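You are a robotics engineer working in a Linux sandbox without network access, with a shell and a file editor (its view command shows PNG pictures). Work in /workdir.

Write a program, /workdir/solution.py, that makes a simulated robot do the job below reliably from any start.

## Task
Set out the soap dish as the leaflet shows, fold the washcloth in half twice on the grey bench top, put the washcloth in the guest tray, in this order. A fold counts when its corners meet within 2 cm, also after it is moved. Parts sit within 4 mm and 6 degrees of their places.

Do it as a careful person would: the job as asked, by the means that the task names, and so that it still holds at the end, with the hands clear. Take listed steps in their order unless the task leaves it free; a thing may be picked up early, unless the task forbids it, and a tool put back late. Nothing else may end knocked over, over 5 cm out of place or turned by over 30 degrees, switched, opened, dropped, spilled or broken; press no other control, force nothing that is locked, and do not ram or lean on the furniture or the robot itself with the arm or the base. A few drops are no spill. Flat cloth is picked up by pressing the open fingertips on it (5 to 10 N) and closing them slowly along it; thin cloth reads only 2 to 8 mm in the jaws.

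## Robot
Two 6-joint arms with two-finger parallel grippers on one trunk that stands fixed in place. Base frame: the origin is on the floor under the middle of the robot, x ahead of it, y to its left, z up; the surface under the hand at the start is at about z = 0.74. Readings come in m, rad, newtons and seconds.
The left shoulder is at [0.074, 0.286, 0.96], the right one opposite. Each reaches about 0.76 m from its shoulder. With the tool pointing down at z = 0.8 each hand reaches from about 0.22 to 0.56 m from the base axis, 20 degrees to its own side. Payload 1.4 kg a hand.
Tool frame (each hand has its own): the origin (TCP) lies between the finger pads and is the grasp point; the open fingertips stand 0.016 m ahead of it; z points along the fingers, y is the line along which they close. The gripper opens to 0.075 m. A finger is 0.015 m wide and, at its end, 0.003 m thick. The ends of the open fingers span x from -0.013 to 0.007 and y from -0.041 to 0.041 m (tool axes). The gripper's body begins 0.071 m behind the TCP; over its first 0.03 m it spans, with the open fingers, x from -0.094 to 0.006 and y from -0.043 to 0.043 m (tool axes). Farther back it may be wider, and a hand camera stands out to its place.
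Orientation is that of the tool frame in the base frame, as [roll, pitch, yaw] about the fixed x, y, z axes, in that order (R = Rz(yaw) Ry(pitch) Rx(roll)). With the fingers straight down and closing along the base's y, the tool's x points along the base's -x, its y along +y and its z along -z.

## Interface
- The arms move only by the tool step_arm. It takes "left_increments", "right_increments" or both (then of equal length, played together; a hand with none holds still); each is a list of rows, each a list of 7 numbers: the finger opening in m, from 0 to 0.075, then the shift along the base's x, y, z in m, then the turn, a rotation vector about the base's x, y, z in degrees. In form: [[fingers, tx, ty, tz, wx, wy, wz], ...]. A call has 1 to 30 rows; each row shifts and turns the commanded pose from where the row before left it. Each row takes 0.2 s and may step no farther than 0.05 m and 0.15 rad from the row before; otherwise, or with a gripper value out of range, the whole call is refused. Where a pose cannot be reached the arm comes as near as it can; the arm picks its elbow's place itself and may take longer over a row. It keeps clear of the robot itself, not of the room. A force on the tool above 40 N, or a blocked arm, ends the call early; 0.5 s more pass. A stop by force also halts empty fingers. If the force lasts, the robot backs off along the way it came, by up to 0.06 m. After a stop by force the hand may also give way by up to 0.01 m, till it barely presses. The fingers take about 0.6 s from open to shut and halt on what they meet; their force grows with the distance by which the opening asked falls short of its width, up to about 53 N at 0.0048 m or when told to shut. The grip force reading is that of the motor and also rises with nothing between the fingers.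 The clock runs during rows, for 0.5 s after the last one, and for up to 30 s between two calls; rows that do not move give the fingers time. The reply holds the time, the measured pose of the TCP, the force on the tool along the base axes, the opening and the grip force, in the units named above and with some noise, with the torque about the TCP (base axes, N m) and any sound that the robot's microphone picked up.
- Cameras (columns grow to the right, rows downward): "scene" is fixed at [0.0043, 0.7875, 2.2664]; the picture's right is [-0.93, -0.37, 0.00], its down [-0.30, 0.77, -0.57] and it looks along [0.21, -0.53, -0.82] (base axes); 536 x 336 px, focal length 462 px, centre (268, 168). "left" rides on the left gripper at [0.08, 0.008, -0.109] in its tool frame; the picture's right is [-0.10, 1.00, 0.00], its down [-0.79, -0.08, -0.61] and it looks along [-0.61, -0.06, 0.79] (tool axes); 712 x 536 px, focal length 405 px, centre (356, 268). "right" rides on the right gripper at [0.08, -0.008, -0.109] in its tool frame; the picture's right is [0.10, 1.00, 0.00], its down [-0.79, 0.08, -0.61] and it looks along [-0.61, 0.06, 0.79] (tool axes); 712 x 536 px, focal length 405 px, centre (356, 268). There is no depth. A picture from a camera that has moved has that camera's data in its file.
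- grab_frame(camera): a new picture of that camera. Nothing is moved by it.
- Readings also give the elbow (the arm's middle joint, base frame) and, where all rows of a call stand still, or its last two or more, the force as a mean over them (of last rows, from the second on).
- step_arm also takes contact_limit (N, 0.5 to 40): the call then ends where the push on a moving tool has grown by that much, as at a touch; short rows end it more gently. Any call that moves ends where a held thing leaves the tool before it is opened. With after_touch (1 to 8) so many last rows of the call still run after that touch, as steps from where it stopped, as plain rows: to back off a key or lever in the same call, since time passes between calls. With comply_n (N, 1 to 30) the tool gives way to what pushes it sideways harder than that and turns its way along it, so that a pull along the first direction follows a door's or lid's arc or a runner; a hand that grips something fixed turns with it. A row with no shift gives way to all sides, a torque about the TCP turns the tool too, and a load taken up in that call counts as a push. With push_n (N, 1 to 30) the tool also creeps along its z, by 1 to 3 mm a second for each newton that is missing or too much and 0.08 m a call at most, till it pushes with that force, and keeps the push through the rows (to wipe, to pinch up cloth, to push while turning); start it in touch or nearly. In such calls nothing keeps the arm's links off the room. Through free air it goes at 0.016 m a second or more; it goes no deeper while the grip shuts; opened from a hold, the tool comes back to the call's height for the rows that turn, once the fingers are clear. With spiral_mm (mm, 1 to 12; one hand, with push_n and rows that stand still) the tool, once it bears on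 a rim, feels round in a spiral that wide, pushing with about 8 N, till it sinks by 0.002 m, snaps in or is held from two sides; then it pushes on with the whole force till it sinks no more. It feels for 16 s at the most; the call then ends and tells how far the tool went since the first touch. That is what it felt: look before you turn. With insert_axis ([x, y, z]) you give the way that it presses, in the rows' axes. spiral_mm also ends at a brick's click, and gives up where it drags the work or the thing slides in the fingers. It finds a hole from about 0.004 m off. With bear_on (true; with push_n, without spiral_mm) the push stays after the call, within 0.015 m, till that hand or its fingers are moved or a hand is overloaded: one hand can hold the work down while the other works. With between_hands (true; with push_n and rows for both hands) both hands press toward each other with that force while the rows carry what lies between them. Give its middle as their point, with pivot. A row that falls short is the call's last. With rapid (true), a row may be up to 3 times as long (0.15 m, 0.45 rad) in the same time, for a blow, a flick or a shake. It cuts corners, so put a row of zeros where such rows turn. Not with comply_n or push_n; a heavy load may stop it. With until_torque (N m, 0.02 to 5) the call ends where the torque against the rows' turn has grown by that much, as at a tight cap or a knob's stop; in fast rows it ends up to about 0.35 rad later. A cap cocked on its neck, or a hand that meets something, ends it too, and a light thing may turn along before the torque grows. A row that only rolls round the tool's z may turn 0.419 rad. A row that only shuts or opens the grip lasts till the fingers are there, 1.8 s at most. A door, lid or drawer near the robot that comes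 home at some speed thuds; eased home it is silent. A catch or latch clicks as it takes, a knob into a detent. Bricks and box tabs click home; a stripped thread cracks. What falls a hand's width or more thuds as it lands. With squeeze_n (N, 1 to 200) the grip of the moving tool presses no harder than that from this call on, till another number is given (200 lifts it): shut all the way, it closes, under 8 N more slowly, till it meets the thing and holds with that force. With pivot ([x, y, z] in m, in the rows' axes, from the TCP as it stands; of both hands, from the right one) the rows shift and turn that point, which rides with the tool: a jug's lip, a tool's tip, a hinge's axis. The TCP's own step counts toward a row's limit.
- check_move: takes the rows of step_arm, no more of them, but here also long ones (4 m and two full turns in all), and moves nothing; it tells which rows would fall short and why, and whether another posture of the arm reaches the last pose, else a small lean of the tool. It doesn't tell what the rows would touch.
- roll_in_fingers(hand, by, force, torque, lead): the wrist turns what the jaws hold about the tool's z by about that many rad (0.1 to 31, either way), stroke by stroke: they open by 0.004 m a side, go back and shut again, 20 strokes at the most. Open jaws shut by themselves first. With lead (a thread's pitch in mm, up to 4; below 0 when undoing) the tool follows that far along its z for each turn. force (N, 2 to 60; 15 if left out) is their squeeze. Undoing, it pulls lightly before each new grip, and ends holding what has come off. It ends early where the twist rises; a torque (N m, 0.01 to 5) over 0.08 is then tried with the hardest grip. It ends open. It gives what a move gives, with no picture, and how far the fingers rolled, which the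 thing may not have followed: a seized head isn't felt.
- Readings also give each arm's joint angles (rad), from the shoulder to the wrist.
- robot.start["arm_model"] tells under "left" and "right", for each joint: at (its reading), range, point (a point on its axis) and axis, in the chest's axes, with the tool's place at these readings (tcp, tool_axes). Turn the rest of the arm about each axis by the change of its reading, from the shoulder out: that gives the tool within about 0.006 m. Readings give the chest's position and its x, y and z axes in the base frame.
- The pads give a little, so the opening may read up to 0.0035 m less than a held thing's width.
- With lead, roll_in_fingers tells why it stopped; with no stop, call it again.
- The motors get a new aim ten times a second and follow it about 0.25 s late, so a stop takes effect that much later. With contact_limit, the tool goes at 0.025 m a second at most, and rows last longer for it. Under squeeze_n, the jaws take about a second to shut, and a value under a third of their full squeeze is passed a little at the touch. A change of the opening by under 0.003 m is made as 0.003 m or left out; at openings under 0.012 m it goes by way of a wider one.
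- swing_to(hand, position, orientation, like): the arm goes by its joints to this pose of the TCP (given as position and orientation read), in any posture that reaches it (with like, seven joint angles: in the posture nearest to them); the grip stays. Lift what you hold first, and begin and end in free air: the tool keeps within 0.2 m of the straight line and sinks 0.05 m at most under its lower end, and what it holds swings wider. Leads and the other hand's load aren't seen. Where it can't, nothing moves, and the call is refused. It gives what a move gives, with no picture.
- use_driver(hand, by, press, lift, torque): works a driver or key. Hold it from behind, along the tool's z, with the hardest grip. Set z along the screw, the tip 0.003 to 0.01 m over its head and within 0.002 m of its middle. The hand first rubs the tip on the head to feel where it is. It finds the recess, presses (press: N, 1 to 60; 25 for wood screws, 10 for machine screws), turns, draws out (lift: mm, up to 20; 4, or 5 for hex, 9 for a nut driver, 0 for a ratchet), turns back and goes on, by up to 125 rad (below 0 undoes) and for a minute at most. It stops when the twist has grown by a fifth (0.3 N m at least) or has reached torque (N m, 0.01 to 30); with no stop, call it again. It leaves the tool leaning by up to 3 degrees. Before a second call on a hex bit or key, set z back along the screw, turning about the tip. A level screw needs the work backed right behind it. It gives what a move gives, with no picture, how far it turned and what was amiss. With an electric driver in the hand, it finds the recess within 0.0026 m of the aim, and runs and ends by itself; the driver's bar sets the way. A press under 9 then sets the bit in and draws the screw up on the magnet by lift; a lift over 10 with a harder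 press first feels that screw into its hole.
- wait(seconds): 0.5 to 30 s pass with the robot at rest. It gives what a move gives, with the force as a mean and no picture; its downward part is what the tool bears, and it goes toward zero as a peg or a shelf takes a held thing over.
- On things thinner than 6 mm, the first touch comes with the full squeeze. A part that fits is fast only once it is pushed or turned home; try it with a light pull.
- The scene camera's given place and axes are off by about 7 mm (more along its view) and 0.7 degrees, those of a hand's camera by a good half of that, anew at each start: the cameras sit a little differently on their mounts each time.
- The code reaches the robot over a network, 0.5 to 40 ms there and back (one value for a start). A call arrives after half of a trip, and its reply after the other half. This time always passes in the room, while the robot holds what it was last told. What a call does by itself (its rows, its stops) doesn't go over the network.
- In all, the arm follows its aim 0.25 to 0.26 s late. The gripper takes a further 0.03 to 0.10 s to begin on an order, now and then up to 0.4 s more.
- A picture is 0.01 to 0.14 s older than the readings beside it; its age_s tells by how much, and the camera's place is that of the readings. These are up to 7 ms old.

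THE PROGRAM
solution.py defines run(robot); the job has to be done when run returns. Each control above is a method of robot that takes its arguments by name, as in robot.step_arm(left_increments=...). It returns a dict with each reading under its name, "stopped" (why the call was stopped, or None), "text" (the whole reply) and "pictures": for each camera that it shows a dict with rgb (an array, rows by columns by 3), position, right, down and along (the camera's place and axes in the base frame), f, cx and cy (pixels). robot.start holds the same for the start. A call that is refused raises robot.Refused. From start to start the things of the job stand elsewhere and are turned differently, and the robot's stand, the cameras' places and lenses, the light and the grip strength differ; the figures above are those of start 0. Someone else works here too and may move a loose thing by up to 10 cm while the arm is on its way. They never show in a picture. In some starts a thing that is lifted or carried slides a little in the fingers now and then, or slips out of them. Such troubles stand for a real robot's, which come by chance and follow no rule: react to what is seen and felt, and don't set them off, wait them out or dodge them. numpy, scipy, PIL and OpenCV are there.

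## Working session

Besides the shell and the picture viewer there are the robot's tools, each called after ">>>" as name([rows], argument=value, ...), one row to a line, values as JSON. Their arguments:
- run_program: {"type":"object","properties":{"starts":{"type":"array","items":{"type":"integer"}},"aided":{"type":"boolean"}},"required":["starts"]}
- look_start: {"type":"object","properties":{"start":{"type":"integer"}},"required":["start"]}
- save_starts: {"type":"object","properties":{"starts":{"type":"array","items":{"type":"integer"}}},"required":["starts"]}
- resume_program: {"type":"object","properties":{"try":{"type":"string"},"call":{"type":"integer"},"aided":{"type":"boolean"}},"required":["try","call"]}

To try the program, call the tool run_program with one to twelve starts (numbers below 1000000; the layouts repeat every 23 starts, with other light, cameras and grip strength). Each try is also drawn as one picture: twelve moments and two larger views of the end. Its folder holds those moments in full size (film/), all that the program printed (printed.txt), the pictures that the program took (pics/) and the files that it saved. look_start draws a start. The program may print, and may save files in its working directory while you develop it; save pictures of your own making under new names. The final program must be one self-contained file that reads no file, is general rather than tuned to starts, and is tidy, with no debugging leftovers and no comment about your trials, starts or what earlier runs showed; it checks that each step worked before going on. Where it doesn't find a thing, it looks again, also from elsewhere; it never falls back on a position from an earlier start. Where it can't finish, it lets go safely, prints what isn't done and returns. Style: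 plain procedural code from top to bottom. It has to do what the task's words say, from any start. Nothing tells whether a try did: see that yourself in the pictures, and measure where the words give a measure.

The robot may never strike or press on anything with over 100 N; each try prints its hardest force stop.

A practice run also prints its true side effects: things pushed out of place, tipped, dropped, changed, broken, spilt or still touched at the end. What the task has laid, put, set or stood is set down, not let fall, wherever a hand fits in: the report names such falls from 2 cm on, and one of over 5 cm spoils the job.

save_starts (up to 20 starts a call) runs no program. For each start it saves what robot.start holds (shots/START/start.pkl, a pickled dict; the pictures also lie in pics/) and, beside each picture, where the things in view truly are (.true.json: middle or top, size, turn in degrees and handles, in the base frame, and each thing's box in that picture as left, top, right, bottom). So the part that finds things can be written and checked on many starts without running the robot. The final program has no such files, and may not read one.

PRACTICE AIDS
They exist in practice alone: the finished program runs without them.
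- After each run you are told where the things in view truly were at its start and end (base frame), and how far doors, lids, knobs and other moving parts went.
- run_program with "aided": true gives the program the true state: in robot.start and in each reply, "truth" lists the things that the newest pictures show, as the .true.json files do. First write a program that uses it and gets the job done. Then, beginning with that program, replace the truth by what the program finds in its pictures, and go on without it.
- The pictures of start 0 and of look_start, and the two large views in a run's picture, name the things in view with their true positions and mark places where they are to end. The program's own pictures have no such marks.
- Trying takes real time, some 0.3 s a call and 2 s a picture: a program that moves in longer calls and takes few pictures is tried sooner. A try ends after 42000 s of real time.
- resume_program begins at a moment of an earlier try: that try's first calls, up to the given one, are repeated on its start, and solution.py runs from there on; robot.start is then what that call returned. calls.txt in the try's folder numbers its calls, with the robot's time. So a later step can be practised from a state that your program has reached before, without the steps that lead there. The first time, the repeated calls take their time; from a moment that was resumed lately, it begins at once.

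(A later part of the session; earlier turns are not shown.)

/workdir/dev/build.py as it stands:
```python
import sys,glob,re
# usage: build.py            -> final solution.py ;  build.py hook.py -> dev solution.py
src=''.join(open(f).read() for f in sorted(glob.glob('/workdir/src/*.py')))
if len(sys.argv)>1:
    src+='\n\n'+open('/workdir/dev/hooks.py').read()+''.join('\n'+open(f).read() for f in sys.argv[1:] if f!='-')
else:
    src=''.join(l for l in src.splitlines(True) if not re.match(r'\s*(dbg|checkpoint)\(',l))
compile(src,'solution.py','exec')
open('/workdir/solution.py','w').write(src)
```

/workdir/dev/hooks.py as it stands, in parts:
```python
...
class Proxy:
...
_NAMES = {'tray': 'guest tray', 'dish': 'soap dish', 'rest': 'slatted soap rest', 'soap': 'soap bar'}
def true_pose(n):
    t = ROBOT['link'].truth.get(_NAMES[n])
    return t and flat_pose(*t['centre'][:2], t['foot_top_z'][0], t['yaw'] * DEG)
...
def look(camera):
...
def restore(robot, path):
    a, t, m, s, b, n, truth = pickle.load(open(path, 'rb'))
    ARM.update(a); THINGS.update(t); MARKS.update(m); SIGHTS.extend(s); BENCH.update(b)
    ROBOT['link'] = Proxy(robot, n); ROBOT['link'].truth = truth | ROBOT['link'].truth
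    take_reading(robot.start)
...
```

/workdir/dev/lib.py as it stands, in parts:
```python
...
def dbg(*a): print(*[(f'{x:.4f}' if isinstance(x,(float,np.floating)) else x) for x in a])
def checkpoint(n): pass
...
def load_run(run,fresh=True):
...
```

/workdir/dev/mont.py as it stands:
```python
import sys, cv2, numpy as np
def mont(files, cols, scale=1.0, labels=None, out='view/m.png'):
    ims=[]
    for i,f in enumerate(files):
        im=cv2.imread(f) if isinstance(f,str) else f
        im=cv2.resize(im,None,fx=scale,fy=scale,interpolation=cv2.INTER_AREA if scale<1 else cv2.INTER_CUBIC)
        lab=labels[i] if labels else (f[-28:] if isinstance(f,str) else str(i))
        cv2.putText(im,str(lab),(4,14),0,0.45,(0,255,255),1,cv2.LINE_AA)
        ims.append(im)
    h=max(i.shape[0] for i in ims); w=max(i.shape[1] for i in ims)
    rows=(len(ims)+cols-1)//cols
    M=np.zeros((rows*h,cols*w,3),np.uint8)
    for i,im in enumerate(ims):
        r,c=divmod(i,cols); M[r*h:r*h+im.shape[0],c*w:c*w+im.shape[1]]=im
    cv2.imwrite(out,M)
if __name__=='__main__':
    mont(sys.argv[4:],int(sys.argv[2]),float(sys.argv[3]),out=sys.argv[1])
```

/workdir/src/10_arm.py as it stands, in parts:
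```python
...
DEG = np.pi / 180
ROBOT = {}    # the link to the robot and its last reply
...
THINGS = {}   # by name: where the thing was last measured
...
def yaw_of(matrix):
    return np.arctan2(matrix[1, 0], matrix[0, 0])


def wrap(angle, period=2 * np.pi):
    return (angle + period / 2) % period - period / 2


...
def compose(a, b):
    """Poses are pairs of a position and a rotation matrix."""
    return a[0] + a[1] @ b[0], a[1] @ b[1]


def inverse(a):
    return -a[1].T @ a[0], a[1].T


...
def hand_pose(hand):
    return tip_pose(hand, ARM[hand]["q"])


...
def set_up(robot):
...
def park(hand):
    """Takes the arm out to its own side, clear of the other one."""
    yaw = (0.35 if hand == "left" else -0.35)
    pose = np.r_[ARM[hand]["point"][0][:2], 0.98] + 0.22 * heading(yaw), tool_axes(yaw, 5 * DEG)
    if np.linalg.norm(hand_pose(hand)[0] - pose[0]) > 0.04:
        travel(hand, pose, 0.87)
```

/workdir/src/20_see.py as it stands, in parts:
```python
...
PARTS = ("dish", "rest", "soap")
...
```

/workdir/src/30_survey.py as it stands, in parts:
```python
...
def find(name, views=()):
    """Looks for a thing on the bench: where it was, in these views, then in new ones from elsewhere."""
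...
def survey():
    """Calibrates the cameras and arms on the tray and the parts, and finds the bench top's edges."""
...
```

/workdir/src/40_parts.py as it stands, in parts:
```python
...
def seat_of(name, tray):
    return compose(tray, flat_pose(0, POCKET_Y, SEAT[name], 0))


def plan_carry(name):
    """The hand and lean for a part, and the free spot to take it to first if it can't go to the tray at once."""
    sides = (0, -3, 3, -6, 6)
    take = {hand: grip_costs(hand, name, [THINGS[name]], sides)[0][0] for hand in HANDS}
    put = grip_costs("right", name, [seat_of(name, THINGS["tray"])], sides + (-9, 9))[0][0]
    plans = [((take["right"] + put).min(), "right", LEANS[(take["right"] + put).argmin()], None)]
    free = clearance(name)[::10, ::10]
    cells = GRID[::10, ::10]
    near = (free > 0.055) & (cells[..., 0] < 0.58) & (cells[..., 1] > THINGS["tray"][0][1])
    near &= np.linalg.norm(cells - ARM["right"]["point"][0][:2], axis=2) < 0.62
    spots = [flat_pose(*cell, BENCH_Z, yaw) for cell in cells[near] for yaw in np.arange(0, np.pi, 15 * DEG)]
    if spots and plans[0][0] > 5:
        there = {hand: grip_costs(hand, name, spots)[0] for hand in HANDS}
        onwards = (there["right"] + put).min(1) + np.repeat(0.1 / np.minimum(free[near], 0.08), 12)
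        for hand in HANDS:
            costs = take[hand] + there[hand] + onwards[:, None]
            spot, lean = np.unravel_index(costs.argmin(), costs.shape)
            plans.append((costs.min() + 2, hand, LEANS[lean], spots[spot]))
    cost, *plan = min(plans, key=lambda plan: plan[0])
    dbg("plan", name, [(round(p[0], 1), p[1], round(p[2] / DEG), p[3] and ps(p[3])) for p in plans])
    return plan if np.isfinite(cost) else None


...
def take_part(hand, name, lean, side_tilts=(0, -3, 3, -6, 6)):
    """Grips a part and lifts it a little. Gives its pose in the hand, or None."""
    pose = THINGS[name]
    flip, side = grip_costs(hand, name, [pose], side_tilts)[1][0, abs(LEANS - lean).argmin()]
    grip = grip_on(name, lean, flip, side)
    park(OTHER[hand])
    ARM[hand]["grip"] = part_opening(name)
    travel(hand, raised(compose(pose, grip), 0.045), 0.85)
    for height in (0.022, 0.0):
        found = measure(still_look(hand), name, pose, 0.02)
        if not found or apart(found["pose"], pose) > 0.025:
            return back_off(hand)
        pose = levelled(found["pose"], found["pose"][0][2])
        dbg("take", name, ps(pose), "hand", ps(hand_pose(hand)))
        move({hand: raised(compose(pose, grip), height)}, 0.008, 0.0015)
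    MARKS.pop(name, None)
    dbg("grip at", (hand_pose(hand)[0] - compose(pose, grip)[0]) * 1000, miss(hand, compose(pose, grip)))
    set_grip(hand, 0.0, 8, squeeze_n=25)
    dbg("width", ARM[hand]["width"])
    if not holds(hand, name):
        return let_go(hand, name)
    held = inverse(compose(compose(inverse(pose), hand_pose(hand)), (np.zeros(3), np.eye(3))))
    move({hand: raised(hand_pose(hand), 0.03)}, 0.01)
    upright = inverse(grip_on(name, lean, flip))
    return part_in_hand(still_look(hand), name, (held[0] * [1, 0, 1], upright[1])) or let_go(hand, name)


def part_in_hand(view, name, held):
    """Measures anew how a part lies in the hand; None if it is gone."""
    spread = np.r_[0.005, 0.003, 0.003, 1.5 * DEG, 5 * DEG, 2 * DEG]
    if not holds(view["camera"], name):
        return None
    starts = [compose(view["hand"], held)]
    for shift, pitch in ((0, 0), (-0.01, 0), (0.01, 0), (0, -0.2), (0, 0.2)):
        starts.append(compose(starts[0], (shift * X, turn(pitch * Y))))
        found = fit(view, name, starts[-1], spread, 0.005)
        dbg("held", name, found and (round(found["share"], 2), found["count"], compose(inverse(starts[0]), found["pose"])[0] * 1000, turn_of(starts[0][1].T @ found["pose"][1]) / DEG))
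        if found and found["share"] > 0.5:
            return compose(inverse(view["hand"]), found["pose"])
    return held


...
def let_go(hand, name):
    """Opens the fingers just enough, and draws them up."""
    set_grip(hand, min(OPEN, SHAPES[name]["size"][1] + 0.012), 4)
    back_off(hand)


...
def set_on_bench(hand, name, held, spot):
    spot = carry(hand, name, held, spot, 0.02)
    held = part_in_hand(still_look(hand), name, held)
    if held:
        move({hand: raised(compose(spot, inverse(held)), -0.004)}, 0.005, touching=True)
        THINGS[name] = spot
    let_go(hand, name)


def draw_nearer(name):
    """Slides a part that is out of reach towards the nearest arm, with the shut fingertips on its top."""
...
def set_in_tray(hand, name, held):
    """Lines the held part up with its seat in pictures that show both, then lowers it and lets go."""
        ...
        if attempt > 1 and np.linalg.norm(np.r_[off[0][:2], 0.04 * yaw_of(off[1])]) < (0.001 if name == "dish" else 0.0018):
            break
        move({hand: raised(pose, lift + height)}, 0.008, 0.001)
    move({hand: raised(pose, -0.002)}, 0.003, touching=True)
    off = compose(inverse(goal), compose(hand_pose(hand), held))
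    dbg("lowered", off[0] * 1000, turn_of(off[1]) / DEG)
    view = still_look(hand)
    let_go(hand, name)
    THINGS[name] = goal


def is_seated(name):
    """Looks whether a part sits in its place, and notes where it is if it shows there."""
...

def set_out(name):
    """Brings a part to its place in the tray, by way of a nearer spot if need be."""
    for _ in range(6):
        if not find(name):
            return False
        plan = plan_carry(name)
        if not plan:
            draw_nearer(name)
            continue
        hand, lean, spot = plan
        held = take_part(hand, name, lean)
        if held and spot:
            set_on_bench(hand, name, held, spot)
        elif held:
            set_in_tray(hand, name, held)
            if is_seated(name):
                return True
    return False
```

```bash
cd /workdir; python3 - <<'EOF'
s=open('src/40_parts.py').read()
a=s.index("def set_out(name):")
s=s[:a]+'''def set_out(name):
    """Brings a part to its place in the tray, by way of a nearer spot if need be."""
    for _ in range(7):
        plan = plan_carry(name)
        if plan:
            hand, lean, spot = plan
            held = take_part(hand, name, lean)
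            if held and spot and set_on_bench(hand, name, held, spot):
                continue
            if held and not spot and set_in_tray(hand, name, held) and is_seated(name):
                return True
        else:
            draw_nearer(name)
        if not find(name):
            break
    return False
'''
s=s.replace('''        THINGS[name] = spot
    let_go(hand, name)
''','''        THINGS[name] = spot
    let_go(hand, name)
    return bool(held)
''')
s=s.replace('''    THINGS[name] = goal

''','''    THINGS[name] = goal
    return True

''')
s=s.replace("[(round(p[0], 1), p[1]","[(round(float(p[0]), 1), p[1]").replace('(round(found["share"], 2), found','(round(float(found["share"]), 2), found')
s=s.replace("held = inverse(compose(compose(inverse(pose), hand_pose(hand)), (np.zeros(3), np.eye(3))))","held = compose(inverse(hand_pose(hand)), pose)")
open('src/40_parts.py','w').write(s)
EOF
cat > dev/e3.py <<'EOF'
def parts_report():
    t=true_pose('tray')
    for n in PARTS:
        p=ROBOT['link'].truth.get(_NAMES[n])
        if p and t:
            o=compose(inverse(seat_of(n,t)),true_pose(n)); print(n,(o[0]*1000).round(0),round(wrap(yaw_of(o[1]),np.pi)/DEG),p['tilt'],end='; ')
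    print()
def run(robot):
    set_up(Proxy(robot))
    assert survey()
    checkpoint('survey')
    for name in PARTS:
        print(name,set_out(name),end=' ')
        checkpoint(name)
    parts_report()
    park('right'); look('scene')
    checkpoint('parts')
EOF
python3 dev/build.py dev/e3.py
```

```text
(no output)
```

>>> run_program(starts=[0,1,2,4,6,8,13,14,15,17,20,22], aided=true)

```text
start 0: the program ran to its end; ended at 497 s after 340 calls; force stops 0; side effects: none; picture: runs/011_start0/film.png
truly, at the start (base frame, m): guest tray middle [0.485, -0.297, 0.753], turned -57.0 degrees; soap dish middle [0.413, 0.224, 0.749], turned -151.0 degrees; slatted soap rest middle [0.559, -0.079, 0.751], turned -10.0 degrees; soap bar middle [0.637, 0.025, 0.753], turned 18.0 degrees; washcloth middle [0.409, 0.01, 0.758], its own corners [[0.441, 0.012, 0.743], [0.488, -0.087, 0.743], [0.267, 0.005, 0.746], [0.412, 0.153, 0.744]], 43% lying open; grey bench top top [0.585, -0.45, 0.74], turned -90.0 degrees; guest tray top [0.453, -0.319, 0.745], turned -57.0 degrees; long peg middle [0.505, -0.517, 0.783], turned -90.0 degrees; long peg middle [0.505, -0.565, 0.783], turned -90.0 degrees; long peg middle [0.565, -0.541, 0.783], turned -90.0 degrees; long peg block middle [0.535, -0.565, 0.75], turned -90.0 degrees
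truly, at the end (base frame, m): guest tray middle [0.485, -0.297, 0.753], turned -57.0 degrees; soap dish middle [0.57, -0.244, 0.754], turned 123.0 degrees; slatted soap rest middle [0.57, -0.247, 0.76], turned -57.0 degrees; soap bar middle [0.568, -0.242, 0.784], turned -57.0 degrees; washcloth middle [0.409, 0.01, 0.758], its own corners [[0.441, 0.012, 0.743], [0.488, -0.087, 0.743], [0.267, 0.005, 0.746], [0.412, 0.153, 0.744]], 43% lying open; grey bench top top [0.585, -0.45, 0.74], turned -90.0 degrees; guest tray top [0.453, -0.318, 0.745], turned -57.0 degrees; long peg middle [0.505, -0.517, 0.783], turned -90.0 degrees; peg deck middle [0.35, -0.645, 0.762], turned -90.0 degrees; long peg middle [0.505, -0.565, 0.783], turned -90.0 degrees; long peg middle [0.505, -0.613, 0.783], turned -90.0 degrees; long peg middle [0.565, -0.541, 0.783], turned -90.0 degrees; long peg block middle [0.535, -0.565, 0.75], turned -90.0 degrees; long peg middle [0.565, -0.589, 0.783], turned -90.0 degrees
dish True rest True soap True dish [2. 0. 0.] 0 0; rest [ 4. -1.  1.] 0 0; soap [-1. -0.  1.] 0 0;

start 1: the program ran to its end; ended at 482 s after 313 calls; force stops 0; side effects: none; picture: runs/011_start1/film.png
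truly, at the start (base frame, m): guest tray middle [0.504, -0.363, 0.753], turned 90.0 degrees; soap dish middle [0.483, 0.172, 0.749], turned -166.0 degrees; slatted soap rest middle [0.633, 0.049, 0.751], turned -159.0 degrees; soap bar middle [0.607, -0.176, 0.753], turned -124.0 degrees; washcloth middle [0.459, -0.04, 0.758], its own corners [[0.491, -0.038, 0.743], [0.538, -0.137, 0.743], [0.317, -0.045, 0.746], [0.462, 0.103, 0.744]], 43% lying open; grey bench top top [0.635, -0.5, 0.74], turned -90.0 degrees; guest tray top [0.543, -0.363, 0.745], turned 90.0 degrees; long peg middle [0.555, -0.567, 0.783], turned -90.0 degrees
truly, at the end (base frame, m): guest tray middle [0.505, -0.363, 0.753], turned 90.0 degrees; soap dish middle [0.405, -0.364, 0.754], turned -90.0 degrees; slatted soap rest middle [0.408, -0.364, 0.76], turned 90.0 degrees; soap bar middle [0.41, -0.367, 0.784], turned 90.0 degrees; washcloth middle [0.459, -0.04, 0.758], its own corners [[0.491, -0.038, 0.743], [0.538, -0.137, 0.743], [0.317, -0.045, 0.746], [0.462, 0.103, 0.744]], 43% lying open; grey bench top top [0.635, -0.5, 0.74], turned -90.0 degrees; guest tray top [0.544, -0.363, 0.745], turned 90.0 degrees; peg deck middle [0.4, -0.695, 0.762], turned -90.0 degrees
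dish True rest True soap True dish [-1.  0.  0.] 0 0; rest [-1. -3.  1.] 0 0; soap [-4. -5.  1.] 0 0;

start 2: the program ran to its end; ended at 508 s after 359 calls; force stops 0; side effects: none; picture: runs/011_start2/film.png
truly, at the start (base frame, m): guest tray middle [0.524, -0.28, 0.753], turned -116.0 degrees; soap dish middle [0.332, 0.191, 0.749], turned 78.0 degrees; slatted soap rest middle [0.609, -0.006, 0.751], turned 148.0 degrees; soap bar middle [0.545, 0.12, 0.753], turned -90.0 degrees; washcloth middle [0.459, 0.01, 0.758], its own corners [[0.491, 0.012, 0.743], [0.538, -0.087, 0.743], [0.317, 0.005, 0.746], [0.462, 0.153, 0.744]], 43% lying open; grey bench top top [0.635, -0.45, 0.74], turned -90.0 degrees; guest tray top [0.489, -0.263, 0.745], turned -116.0 degrees
truly, at the end (base frame, m): guest tray middle [0.516, -0.277, 0.753], turned -115.0 degrees; soap dish middle [0.606, -0.319, 0.754], turned 65.0 degrees; slatted soap rest middle [0.62, -0.32, 0.77], turned -115.0 degrees; soap bar middle [0.602, -0.328, 0.79], turned 65.0 degrees; washcloth middle [0.459, 0.01, 0.758], its own corners [[0.491, 0.012, 0.743], [0.538, -0.087, 0.743], [0.317, 0.005, 0.746], [0.462, 0.153, 0.744]], 43% lying open; grey bench top top [0.635, -0.45, 0.74], turned -90.0 degrees; guest tray top [0.481, -0.26, 0.745], turned -115.0 degrees; peg deck middle [0.4, -0.645, 0.762], turned -90.0 degrees; long peg middle [0.555, -0.517, 0.783], turned -90.0 degrees; long peg middle [0.555, -0.565, 0.783], turned -90.0 degrees; long peg middle [0.555, -0.613, 0.783], turned -90.0 degrees
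dish True rest True soap True dish [ 0. -1.  0.] 0 0; rest [-5. 12.  1.] 0 12; soap [10. -1. -1.] 0 12;

start 4: the program ran to its end; ended at 691 s after 416 calls; force stops 0; side effects: none; picture: runs/011_start4/film.png
truly, at the start (base frame, m): guest tray middle [0.5, -0.292, 0.753], turned 78.0 degrees; soap dish middle [0.566, -0.043, 0.749], turned 47.0 degrees; slatted soap rest middle [0.664, 0.23, 0.751], turned -94.0 degrees; soap bar middle [0.306, 0.276, 0.753], turned -106.0 degrees; washcloth middle [0.392, 0.045, 0.757], its own corners [[0.406, 0.042, 0.743], [0.469, -0.05, 0.743], [0.249, 0.06, 0.747], [0.407, 0.176, 0.744]], 44% lying open; grey bench top top [0.585, -0.4, 0.74], turned -90.0 degrees; guest tray top [0.538, -0.3, 0.745], turned 78.0 degrees; long peg middle [0.505, -0.467, 0.783], turned -90.0 degrees
truly, at the end (base frame, m): guest tray middle [0.5, -0.292, 0.753], turned 78.0 degrees; soap dish middle [0.401, -0.27, 0.754], turned 78.0 degrees; slatted soap rest middle [0.598, 0.237, 0.751], turned -89.0 degrees; soap bar middle [0.396, -0.271, 0.762], turned -102.0 degrees; washcloth middle [0.392, 0.045, 0.757], its own corners [[0.406, 0.042, 0.743], [0.469, -0.05, 0.743], [0.249, 0.06, 0.747], [0.407, 0.176, 0.744]], 44% lying open; grey bench top top [0.585, -0.4, 0.74], turned -90.0 degrees; guest tray top [0.538, -0.3, 0.745], turned 78.0 degrees; long peg middle [0.505, -0.467, 0.783], turned -90.0 degrees; peg deck middle [0.35, -0.595, 0.762], turned -90.0 degrees; long peg middle [0.505, -0.515, 0.783], turned -90.0 degrees; long peg middle [0.565, -0.491, 0.783], turned -90.0 degrees; long peg block middle [0.535, -0.515, 0.75], turned -90.0 degrees; long peg middle [0.565, -0.539,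 0.783], turned -90.0 degrees
dish True rest False soap True dish [1. 1. 0.] 0 0; rest [538. -86.  -8.] 13 0; soap [ -1.   6. -21.] 0 0;

start 6: the program ran to its end; ended at 451 s after 306 calls; force stops 0; side effects: none; picture: runs/011_start6/film.png
truly, at the start (base frame, m): guest tray middle [0.505, -0.268, 0.753], turned -175.0 degrees; soap dish middle [0.364, 0.247, 0.749], turned -97.0 degrees; slatted soap rest middle [0.587, 0.1, 0.751], turned 71.0 degrees; soap bar middle [0.491, 0.258, 0.753], turned -36.0 degrees; washcloth middle [0.451, 0.018, 0.758], its own corners [[0.475, 0.025, 0.743], [0.539, -0.063, 0.743], [0.318, 0.022, 0.743], [0.462, 0.163, 0.744]], 44% lying open; grey bench top top [0.635, -0.4, 0.74], turned -90.0 degrees; guest tray top [0.502, -0.229, 0.745], turned -175.0 degrees
truly, at the end (base frame, m): guest tray middle [0.505, -0.268, 0.753], turned -175.0 degrees; soap dish middle [0.513, -0.368, 0.754], turned -175.0 degrees; slatted soap rest middle [0.515, -0.369, 0.76], turned 5.0 degrees; soap bar middle [0.514, -0.367, 0.784], turned 5.0 degrees; washcloth middle [0.451, 0.018, 0.758], its own corners [[0.475, 0.025, 0.743], [0.539, -0.063, 0.743], [0.318, 0.022, 0.743], [0.462, 0.163, 0.744]], 44% lying open; grey bench top top [0.635, -0.4, 0.74], turned -90.0 degrees; guest tray top [0.502, -0.229, 0.745], turned -175.0 degrees; peg deck middle [0.4, -0.595, 0.762], turned -90.0 degrees; long peg middle [0.555, -0.467, 0.783], turned -90.0 degrees; long peg middle [0.555, -0.515, 0.783], turned -90.0 degrees; long peg middle [0.555, -0.563, 0.783], turned -90.0 degrees; long peg middle [0.615, -0.491, 0.783], turned -90.0 degrees; long peg block middle [0.585, -0.515, 0.75], turned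 -90.0 degrees; long peg middle [0.615, -0.539, 0.783], turned -90.0 degrees
dish True rest True soap True dish [1. 0. 0.] 0 0; rest [-1.  1.  1.] 0 0; soap [-0. -1.  1.] 0 0;

start 8: the program ran to its end; ended at 414 s after 292 calls; force stops 1, the hardest at 40 N; side effects: none; picture: runs/011_start8/film.png
truly, at the start (base frame, m): guest tray middle [0.404, -0.291, 0.753], turned 91.0 degrees; soap dish middle [0.255, 0.217, 0.749], turned -97.0 degrees; slatted soap rest middle [0.556, 0.152, 0.751], turned 147.0 degrees; soap bar middle [0.391, 0.212, 0.753], turned 51.0 degrees; washcloth middle [0.359, 0.01, 0.758], its own corners [[0.391, 0.012, 0.743], [0.438, -0.087, 0.743], [0.217, 0.005, 0.746], [0.362, 0.154, 0.744]], 43% lying open; grey bench top top [0.535, -0.45, 0.74], turned -90.0 degrees; guest tray top [0.443, -0.29, 0.745], turned 91.0 degrees; guest tray leaflet middle [0.689, -0.219, 0.873], turned -95.0 degrees; long peg middle [0.455, -0.517, 0.783], turned -90.0 degrees
truly, at the end (base frame, m): guest tray middle [0.404, -0.291, 0.753], turned 91.0 degrees; soap dish middle [0.303, -0.294, 0.758], turned -89.0 degrees; slatted soap rest middle [0.306, -0.295, 0.764], turned 91.0 degrees; soap bar middle [0.312, -0.291, 0.787], turned -90.0 degrees; washcloth middle [0.359, 0.01, 0.758], its own corners [[0.391, 0.012, 0.743], [0.438, -0.087, 0.743], [0.217, 0.005, 0.746], [0.362, 0.154, 0.744]], 43% lying open; grey bench top top [0.535, -0.45, 0.74], turned -90.0 degrees; guest tray top [0.443, -0.291, 0.745], turned 91.0 degrees; long peg middle [0.455, -0.517, 0.783], turned -90.0 degrees; long peg middle [0.455, -0.565, 0.783], turned -90.0 degrees; peg deck middle [0.3, -0.645, 0.762], turned -90.0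 degrees; long peg middle [0.515, -0.541, 0.783], turned -90.0 degrees; long peg middle [0.455, -0.613, 0.783], turned -90.0 degrees; long peg block middle [0.485, -0.565, 0.75], turned -90.0 degrees
dish True rest True soap True dish [-1.  1.  0.] 0 8; rest [-2. -2.  1.] 0 8; soap [ 2. -8.  1.] -1 8;

start 13: the program ran to its end; ended at 386 s after 261 calls; force stops 0; side effects: none; picture: runs/011_start13/film.png
truly, at the start (base frame, m): guest tray middle [0.446, -0.351, 0.753], turned -129.0 degrees; soap dish middle [0.563, -0.041, 0.749], turned 91.0 degrees; slatted soap rest middle [0.458, 0.155, 0.751], turned -73.0 degrees; soap bar middle [0.315, 0.186, 0.753], turned -113.0 degrees; washcloth middle [0.395, -0.042, 0.76], its own corners [[0.412, -0.041, 0.743], [0.473, -0.129, 0.743], [0.262, -0.039, 0.743], [0.401, 0.1, 0.744]], 37% lying open; grey bench top top [0.585, -0.5, 0.74], turned -90.0 degrees; guest tray top [0.416, -0.326, 0.745], turned -129.0 degrees
truly, at the end (base frame, m): guest tray middle [0.446, -0.351, 0.753], turned -129.0 degrees; soap dish middle [0.522, -0.417, 0.758], turned 51.0 degrees; slatted soap rest middle [0.525, -0.417, 0.764], turned -130.0 degrees; soap bar middle [0.526, -0.413, 0.788], turned -129.0 degrees; washcloth middle [0.395, -0.042, 0.76], its own corners [[0.412, -0.041, 0.743], [0.473, -0.129, 0.743], [0.262, -0.039, 0.743], [0.401, 0.1, 0.744]], 37% lying open; grey bench top top [0.585, -0.5, 0.74], turned -90.0 degrees; guest tray top [0.416, -0.326, 0.745], turned -129.0 degrees; long peg middle [0.505, -0.567, 0.783], turned -90.0 degrees; long peg middle [0.565, -0.591, 0.783], turned -90.0 degrees; long peg middle [0.505, -0.615, 0.783], turned -90.0 degrees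; long peg block middle [0.535, -0.615, 0.75], turned -90.0 degrees; long peg middle [0.565, -0.639, 0.783], turned -90.0 degrees; peg deck middle [0.35, -0.695, 0.762], turned -90.0 degrees; guest tray leaflet middle [0.766, -0.181, 0.873], turned -87.0 degrees
dish True rest True soap True dish [3. 1. 0.] 0 5; rest [2. 3. 1.] -1 5; soap [-2.  1.  2.] 0 5;

start 14: the program ran to its end; ended at 495 s after 335 calls; force stops 0; side effects: none; picture: runs/011_start14/film.png
truly, at the start (base frame, m): guest tray middle [0.504, -0.275, 0.753], turned 107.0 degrees; soap dish middle [0.595, 0.124, 0.749], turned -88.0 degrees; slatted soap rest middle [0.472, 0.2, 0.751], turned 160.0 degrees; soap bar middle [0.607, -0.031, 0.753], turned -177.0 degrees; washcloth middle [0.439, -0.006, 0.759], its own corners [[0.461, -0.001, 0.743], [0.522, -0.101, 0.743], [0.325, 0.009, 0.743], [0.47, 0.132, 0.744]], 39% lying open; grey bench top top [0.635, -0.45, 0.74], turned -90.0 degrees; guest tray top [0.541, -0.264, 0.745], turned 107.0 degrees
truly, at the end (base frame, m): guest tray middle [0.506, -0.274, 0.753], turned 107.0 degrees; soap dish middle [0.411, -0.304, 0.754], turned 108.0 degrees; slatted soap rest middle [0.41, -0.307, 0.76], turned 108.0 degrees; soap bar middle [0.41, -0.304, 0.784], turned 108.0 degrees; washcloth middle [0.439, -0.006, 0.759], its own corners [[0.461, -0.001, 0.743], [0.522, -0.101, 0.743], [0.325, 0.009, 0.743], [0.47, 0.132, 0.744]], 39% lying open; grey bench top top [0.635, -0.45, 0.74], turned -90.0 degrees; guest tray top [0.543, -0.263, 0.745], turned 107.0 degrees; long peg middle [0.555, -0.517, 0.783], turned -90.0 degrees; peg deck middle [0.4, -0.645, 0.762], turned -90.0 degrees; long peg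 middle [0.555, -0.565, 0.783], turned -90.0 degrees; long peg middle [0.555, -0.613, 0.783], turned -90.0 degrees
dish True rest True soap True dish [-1. -0.  0.] 1 0; rest [-3.  1.  1.] 1 0; soap [-1.  1.  1.] 1 0;

start 15: the program ran to its end; ended at 619 s after 388 calls; force stops 0; side effects: none; picture: runs/011_start15/film.png
truly, at the start (base frame, m): guest tray middle [0.509, -0.336, 0.753], turned 106.0 degrees; soap dish middle [0.381, 0.151, 0.749], turned -165.0 degrees; slatted soap rest middle [0.695, 0.081, 0.751], turned 3.0 degrees; soap bar middle [0.51, 0.141, 0.753], turned -103.0 degrees; washcloth middle [0.409, -0.04, 0.758], its own corners [[0.441, -0.038, 0.743], [0.488, -0.137, 0.743], [0.267, -0.045, 0.746], [0.412, 0.103, 0.744]], 43% lying open; grey bench top top [0.585, -0.5, 0.74], turned -90.0 degrees; guest tray top [0.547, -0.325, 0.745], turned 106.0 degrees; long peg middle [0.505, -0.567, 0.783], turned -90.0 degrees
truly, at the end (base frame, m): guest tray middle [0.509, -0.336, 0.753], turned 106.0 degrees; soap dish middle [0.414, -0.365, 0.758], turned 106.0 degrees; slatted soap rest middle [0.316, -0.16, 0.758], turned -40.0 degrees; soap bar middle [0.412, -0.366, 0.766], turned -74.0 degrees; washcloth middle [0.369, -0.065, 0.753], its own corners [[0.43, -0.087, 0.745], [0.357, -0.216, 0.743], [0.259, -0.043, 0.747], [0.44, 0.083, 0.744]], 48% lying open; grey bench top top [0.585, -0.5, 0.74], turned -90.0 degrees; guest tray top [0.547, -0.325, 0.745], turned 106.0 degrees; long peg middle [0.505, -0.567, 0.783], turned -90.0 degrees; long peg middle [0.505, -0.615, 0.783], turned -90.0 degrees; peg deck middle [0.35, -0.695, 0.762], turned -90.0 degrees; long peg middle [0.565, -0.591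, 0.783], turned -90.0 degrees; long peg middle [0.505, -0.663, 0.783], turned -90.0 degrees; long peg block middle [0.535, -0.615, 0.75], turned -90.0 degrees
dish True rest False soap True dish [-2. -1.  0.] 0 5; rest [222.  37.  -8.] 34 12; soap [ -2.   2. -20.] 0 5;

start 17: the program ran to its end; ended at 680 s after 436 calls; force stops 0; side effects: none; picture: runs/011_start17/film.png
truly, at the start (base frame, m): guest tray middle [0.492, -0.37, 0.753], turned -91.0 degrees; soap dish middle [0.441, 0.167, 0.749], turned -65.0 degrees; slatted soap rest middle [0.622, -0.036, 0.751], turned -60.0 degrees; soap bar middle [0.541, 0.142, 0.753], turned -120.0 degrees; washcloth middle [0.468, -0.07, 0.758], its own corners [[0.478, -0.07, 0.743], [0.556, -0.155, 0.743], [0.337, -0.07, 0.743], [0.469, 0.077, 0.744]], 41% lying open; grey bench top top [0.635, -0.5, 0.74], turned -90.0 degrees; guest tray top [0.453, -0.369, 0.745], turned -91.0 degrees; long peg middle [0.555, -0.567, 0.783], turned -90.0 degrees
truly, at the end (base frame, m): guest tray middle [0.492, -0.37, 0.753], turned -91.0 degrees; soap dish middle [0.584, -0.371, 0.759], turned 90.0 degrees; slatted soap rest middle [0.641, -0.026, 0.751], turned -58.0 degrees; soap bar middle [0.592, -0.369, 0.772], turned 90.0 degrees; washcloth middle [0.468, -0.07, 0.758], its own corners [[0.478, -0.071, 0.743], [0.556, -0.155, 0.743], [0.337, -0.07, 0.743], [0.469, 0.077, 0.744]], 41% lying open; grey bench top top [0.635, -0.5, 0.74], turned -90.0 degrees; guest tray top [0.453, -0.369, 0.745], turned -91.0 degrees; long peg middle [0.555, -0.567, 0.783], turned -90.0 degrees; peg deck middle [0.4, -0.695, 0.762], turned -90.0 degrees; long peg middle [0.555, -0.615, 0.783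], turned -90.0 degrees
dish True rest False soap True dish [-1. -8.  0.] 1 9; rest [-347.   43.   -8.] 33 0; soap [ -3.  -0. -15.] 1 12;

start 20: the program ran to its end; ended at 369 s after 238 calls; force stops 0; side effects: none; picture: runs/011_start20/film.png
truly, at the start (base frame, m): guest tray middle [0.46, -0.26, 0.753], turned 97.0 degrees; soap dish middle [0.532, 0.089, 0.749], turned 16.0 degrees; slatted soap rest middle [0.552, -0.031, 0.751], turned -6.0 degrees; soap bar middle [0.342, 0.22, 0.753], turned 156.0 degrees; washcloth middle [0.353, -0.015, 0.758], its own corners [[0.371, -0.018, 0.743], [0.431, -0.115, 0.743], [0.242, -0.006, 0.744], [0.361, 0.119, 0.744]], 39% lying open; grey bench top top [0.535, -0.45, 0.74], turned -90.0 degrees; guest tray top [0.498, -0.255, 0.745], turned 97.0 degrees
truly, at the end (base frame, m): guest tray middle [0.46, -0.26, 0.753], turned 97.0 degrees; soap dish middle [0.36, -0.273, 0.758], turned -83.0 degrees; slatted soap rest middle [0.361, -0.272, 0.764], turned -82.0 degrees; soap bar middle [0.362, -0.273, 0.788], turned -83.0 degrees; washcloth middle [0.353, -0.015, 0.758], its own corners [[0.371, -0.018, 0.743], [0.431, -0.115, 0.743], [0.242, -0.006, 0.744], [0.361, 0.119, 0.744]], 39% lying open; grey bench top top [0.535, -0.45, 0.74], turned -90.0 degrees; guest tray top [0.498, -0.255, 0.745], turned 97.0 degrees; long peg middle [0.455, -0.517, 0.783], turned -90.0 degrees; long peg middle [0.455, -0.565, 0.783], turned -90.0 degrees; peg deck middle [0.3, -0.645, 0.762], turned -90.0 degrees; long peg middle [0.515, -0.541, 0.783], turned -90.0 degrees; long peg middle [0.455, -0.613, 0.783], turned -90.0 degrees; long peg block middle [0.485, -0.565, 0.75], turned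 -90.0 degrees
dish True rest True soap True dish [-1.  1.  0.] 0 5; rest [ 0. -0.  1.] 1 5; soap [-1. -1.  2.] 0 5;

start 22: the program ran to its end; ended at 652 s after 417 calls; force stops 11, the hardest at 41 N; side effects: none; picture: runs/011_start22/film.png
truly, at the start (base frame, m): guest tray middle [0.526, -0.193, 0.753], turned 94.0 degrees; soap dish middle [0.627, 0.335, 0.749], turned -98.0 degrees; slatted soap rest middle [0.564, 0.102, 0.751], turned 123.0 degrees; soap bar middle [0.319, 0.311, 0.753], turned -102.0 degrees; washcloth middle [0.409, 0.11, 0.758], its own corners [[0.441, 0.112, 0.743], [0.488, 0.013, 0.743], [0.267, 0.105, 0.746], [0.412, 0.253, 0.744]], 43% lying open; grey bench top top [0.585, -0.35, 0.74], turned -90.0 degrees; guest tray top [0.565, -0.19, 0.745], turned 94.0 degrees
truly, at the end (base frame, m): guest tray middle [0.526, -0.193, 0.753], turned 94.0 degrees; soap dish middle [0.426, -0.201, 0.754], turned -86.0 degrees; slatted soap rest middle [0.425, -0.202, 0.76], turned 94.0 degrees; soap bar middle [0.427, -0.198, 0.784], turned 95.0 degrees; washcloth middle [0.409, 0.11, 0.758], its own corners [[0.441, 0.112, 0.743], [0.488, 0.013, 0.743], [0.267, 0.105, 0.746], [0.412, 0.253, 0.744]], 43% lying open; grey bench top top [0.585, -0.35, 0.74], turned -90.0 degrees; guest tray top [0.565, -0.19, 0.745], turned 94.0 degrees; peg deck middle [0.35, -0.545, 0.762], turned -90.0 degrees; long peg middle [0.505, -0.417, 0.783], turned -90.0 degrees; long peg middle [0.505, -0.465, 0.783], turned -90.0 degrees; long peg middle [0.505, -0.513, 0.783], turned -90.0 degrees; long peg middle [0.565, -0.441, 0.783], turned -90.0 degrees; long peg block middle [0.535, -0.465, 0.75], turned -90.0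 degrees; long peg middle [0.565, -0.489, 0.783], turned -90.0 degrees; amber bottle middle [0.297, -0.76, 0.785], turned -90.0 degrees
dish True rest True soap True dish [-1.  0.  0.] 0 0; rest [-2.  1.  1.] 0 0; soap [ 2. -1.  1.] 1 0;
```

```bash
cd /workdir
for s in 8 13 20 17; do echo == $s; awk '/CHECKPOINT survey/{f=1} /CHECKPOINT dish/{f=0} f' runs/011_start$s/dbg.txt | grep -v -e measure -e CHECK | tail -22 | cut -c1-190; done
```

```text
== 8
[83] plan dish [(1.6, 'right', 20, None)]
[86] take dish (0.2530 0.2235 0.7423 | 83.8) hand (0.2540 0.2225 0.7900 | -96.1)
[91] take dish (0.2539 0.2236 0.7431 | 83.7) hand (0.2539 0.2238 0.7730 | -96.1)
[96] grip at [-0.2356  1.3726 -1.3166] 0.0019
[97] width 0.0573
[100] held dish (0.71, 68, array([-0.345 ,  0.4397,  0.5206]), array([ 0.5113, -0.1636,  0.2802]))
[104] held dish (0.68, 68, array([-0.11  , -0.255 ,  0.0877]), array([-0.4202, -0.2509, -0.2312]))
[104] tray in view (0.85, 85, array([ 0.1171, -0.7827,  0.5557]), array([-0.0019, -0.1408,  0.0281]))
[104] off [-0.8305  2.3703 39.4479] [ 0.6328 -0.149  -0.2552]
[111] held dish (0.85, 67, array([-0.1136,  0.0158,  0.025 ]), array([ 0.2407,  0.0682, -0.0777]))
[111] tray in view (0.91, 122, array([-0.4384, -0.3174, -0.0452]), array([-0.0859, -0.0237, -0.1526]))
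[111] off [-0.4933  0.7847 19.601 ] [ 0.4698  0.0546 -0.0434]
[118] held dish (0.86, 69, array([-0.0119,  0.0039,  0.0742]), array([-0.4079,  0.0228,  0.0839]))
[118] tray in view (0.79, 121, array([-0.5319,  1.0259, -0.4184]), array([ 0.1049, -0.1124, -0.0747]))
[118] off [-0.2554 -0.6307 11.3434] [-0.4788  0.1799 -0.0113]
[119] lowered [0.1192 0.3705 7.4457] [ 0.0688 -0.0993 -0.0673]
[126] tray in view (0.74, 174, array([-0.1948,  2.0253, -0.4068]), array([-0.0169,  0.3186,  0.1495]))
[126] seated dish 0.6421 95 [-1.5571 -2.4343 -5.0444] [-0.551   0.0644  0.0014]
== 13
[84] plan dish [(2.5, 'right', -15, None)]
[88] take dish (0.5597 -0.0390 0.7409 | 91.2) hand (0.5583 -0.0397 0.7959 | 91.5)
[92] take dish (0.5596 -0.0391 0.7426 | 91.3) hand (0.5587 -0.0394 0.7689 | 91.1)
[95] grip at [ 0.5734 -1.1018 -0.0084] 0.0013
[96] width 0.0572
[99] held dish (0.64, 64, array([-1.1263, -0.2077, -1.5261]), array([0.1619, 0.0414, 0.0216]))
[102] held dish (0.86, 64, array([ 0.2541, -0.0977,  0.3096]), array([-0.6022, -0.8677, -0.024 ]))
[102] tray in view (0.75, 102, array([ 2.162 ,  1.7672, -0.0025]), array([ 0.1734,  0.4201, -0.1802]))
[102] off [ 0.8959  4.1588 39.1992] [0.2726 0.3219 0.1591]
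[109] held dish (0.83, 64, array([ 0.0309, -0.0793, -0.0235]), array([-0.1587, -0.1578,  0.0784]))
[109] tray in view (0.73, 91, array([-1.5748, -0.9473,  0.3683]), array([0.1535, 0.0403, 0.2272]))
[109] off [-1.3456 -0.3906 18.7012] [0.1773 0.0698 0.0371]
[115] held dish (0.77, 64, array([ 0.0242, -0.0026,  0.0748]), array([-0.064 , -0.033 ,  0.0251]))
[115] tray in view (0.76, 50, array([ 0.2371, -0.9671, -0.5976]), array([-0.085 , -0.111 ,  0.1007]))
[115] off [ 0.7903 -0.7024 12.7231] [-0.1375 -0.0912  0.0344]
[122] held dish (0.86, 64, array([-0.036 , -0.0481, -0.001 ]), array([-0.0363,  0.2138,  0.0678]))
[122] tray in view (0.87, 45, array([0.0041, 1.0129, 0.5877]), array([ 0.0687, -0.0505, -0.0407]))
[122] off [-0.5487  0.7967  9.9314] [-0.1449  0.3546  0.1506]
[123] lowered [-2.0169  0.3066  6.2583] [ 0.168   0.1074 -0.1307]
[131] tray in view (0.82, 211, array([-0.2303,  1.5004,  0.8923]), array([0.1246, 0.2201, 0.4168]))
[131] seated dish 0.8485 99 [ 1.008  -0.1828  4.8536] [ 0.3684 -4.6107 -0.1284]
== 20
[86] plan dish [(4.5, 'right', 35, None)]
[89] take dish (0.5360 0.0918 0.7422 | 15.7) hand (0.5368 0.0916 0.7944 | -164.0)
[96] take dish (0.5370 0.0914 0.7427 | 15.6) hand (0.5368 0.0912 0.7706 | -164.3)
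[101] grip at [-0.9155 -0.6921 -5.9682] 0.0061
[102] width 0.0576
[105] held dish (0.81, 59, array([-0.9069,  0.3357,  0.085 ]), array([ 0.3938, -0.8725,  0.0411]))
[109] held dish (0.8, 59, array([-0.3428,  0.0472,  0.0735]), array([ 0.1576,  0.1147, -0.0343]))
[109] tray in view (0.83, 132, array([-2.7406,  0.6488,  0.4258]), array([-0.1736,  0.1992,  0.4269]))
[109] off [-1.5849 -1.3126 37.8944] [-1.2167  0.602  -0.2906]
[116] held dish (0.75, 59, array([-0.018 ,  0.0043,  0.0526]), array([ 0.0168, -0.0322,  0.0736]))
[116] tray in view (0.81, 116, array([ 0.2873, -0.2778, -0.3421]), array([ 0.1077, -0.0134, -0.0316]))
[116] off [-0.3766 -0.0653 20.8936] [-0.1459  0.2126  0.1964]
[121] held dish (0.91, 58, array([-0.1106, -0.0158,  0.0002]), array([ 0.0227, -0.0274, -0.0118]))
[121] tray in view (0.62, 123, array([ 0.2051,  0.6598, -0.2024]), array([0.0424, 0.0261, 0.0153]))
[121] off [-0.0824  0.7262 12.8124] [-0.3017 -0.102   0.3994]
[122] lowered [1.2821 1.0157 8.6189] [ 0.0778 -0.5931  0.5296]
[129] tray in view (0.77, 182, array([-1.9246,  2.4387,  0.5133]), array([-0.1587,  0.4011, -0.2941]))
[129] seated dish 0.8046 87 [-1.6706  0.1252  6.2059] [1.0761 5.0513 0.7384]
== 17
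[148] held dish (0.7, 70, array([ 0.1074, -0.1457, -0.0313]), array([-0.0118,  0.1986, -0.1677]))
[148] tray in view (0.53, 51, array([-2.0547,  0.0181, -0.9668]), array([ 0.1647, -0.1333, -0.4532]))
[148] off [-269.9677  -73.0093   50.3744] [-24.4943  19.7769  91.518 ]
[149] STOP None time_s: 274.5 left_position: [0.2733, 0.3724, 0.9977] left_orientation: [-3.135, 0.092, -2.808] left_contact_force: [1.6, 1.6, 0.9] left_moment: [-0.01, -0.07, 0.03] left_gri
[155] held dish (0.9, 69, array([-0.4937,  0.044 ,  0.0932]), array([ 0.0237,  0.8839, -0.0176]))
[155] tray in view (0.3, 159, array([1.4521, 0.0162, 2.2821]), array([-0.313 , -0.2292,  0.1594]))
[155] off [ 2.3497  6.6684 13.6235] [ 1.4747 -0.0862 -0.0386]
[162] held dish (0.88, 69, array([-0.194 , -0.0523,  0.0726]), array([ 0.0325,  0.0381, -0.0693]))
[162] tray in view (0.44, 132, array([0.8427, 1.6757, 1.1401]), array([ 0.2824, -0.1826, -0.2354]))
[162] off [ 1.2067 -6.8334 17.5856] [ 0.8416 -0.1226 -0.5519]
[169] held dish (0.88, 69, array([-0.0281, -0.0881,  0.1142]), array([-0.4084,  0.1796, -0.0353]))
[169] tray in view (0.33, 129, array([0.8098, 1.2062, 0.9398]), array([-0.2991, -0.118 ,  0.137 ]))
[169] off [ 0.9716 -3.7609 15.8713] [ 1.0992 -0.1304 -0.51  ]
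[176] held dish (0.91, 67, array([-0.0902, -0.4849,  0.7664]), array([-1.6373,  0.4933, -0.2656]))
[176] tray in view (0.28, 157, array([0.0008, 0.0076, 1.505 ]), array([-0.2837, -0.2536,  0.2193]))
[176] off [ 1.7523 -0.7092 10.8898] [-1.5029 -0.1579 -0.6602]
[183] held dish (0.77, 66, array([-0.1115, -0.1419,  0.2401]), array([-0.5619,  0.456 , -0.0639]))
[183] tray in view (0.37, 163, array([0.1794, 1.366 , 1.2066]), array([ 0.1595, -0.0889, -0.0635]))
[183] off [ 1.7043 -5.3786 10.0875] [-1.3769 -0.1122 -0.371 ]
[189] lowered [ 0.9022 -2.9989  9.635 ] [-0.5498 -0.4284  0.0407]
[196] tray in view (0.81, 227, array([1.1071, 3.8812, 1.5394]), array([ 0.4963, -0.0557, -0.0877]))
[196] seated dish 0.7684 95 [-1.8742 -1.9713  1.3379] [-6.7916  0.1421  0.2253]
```

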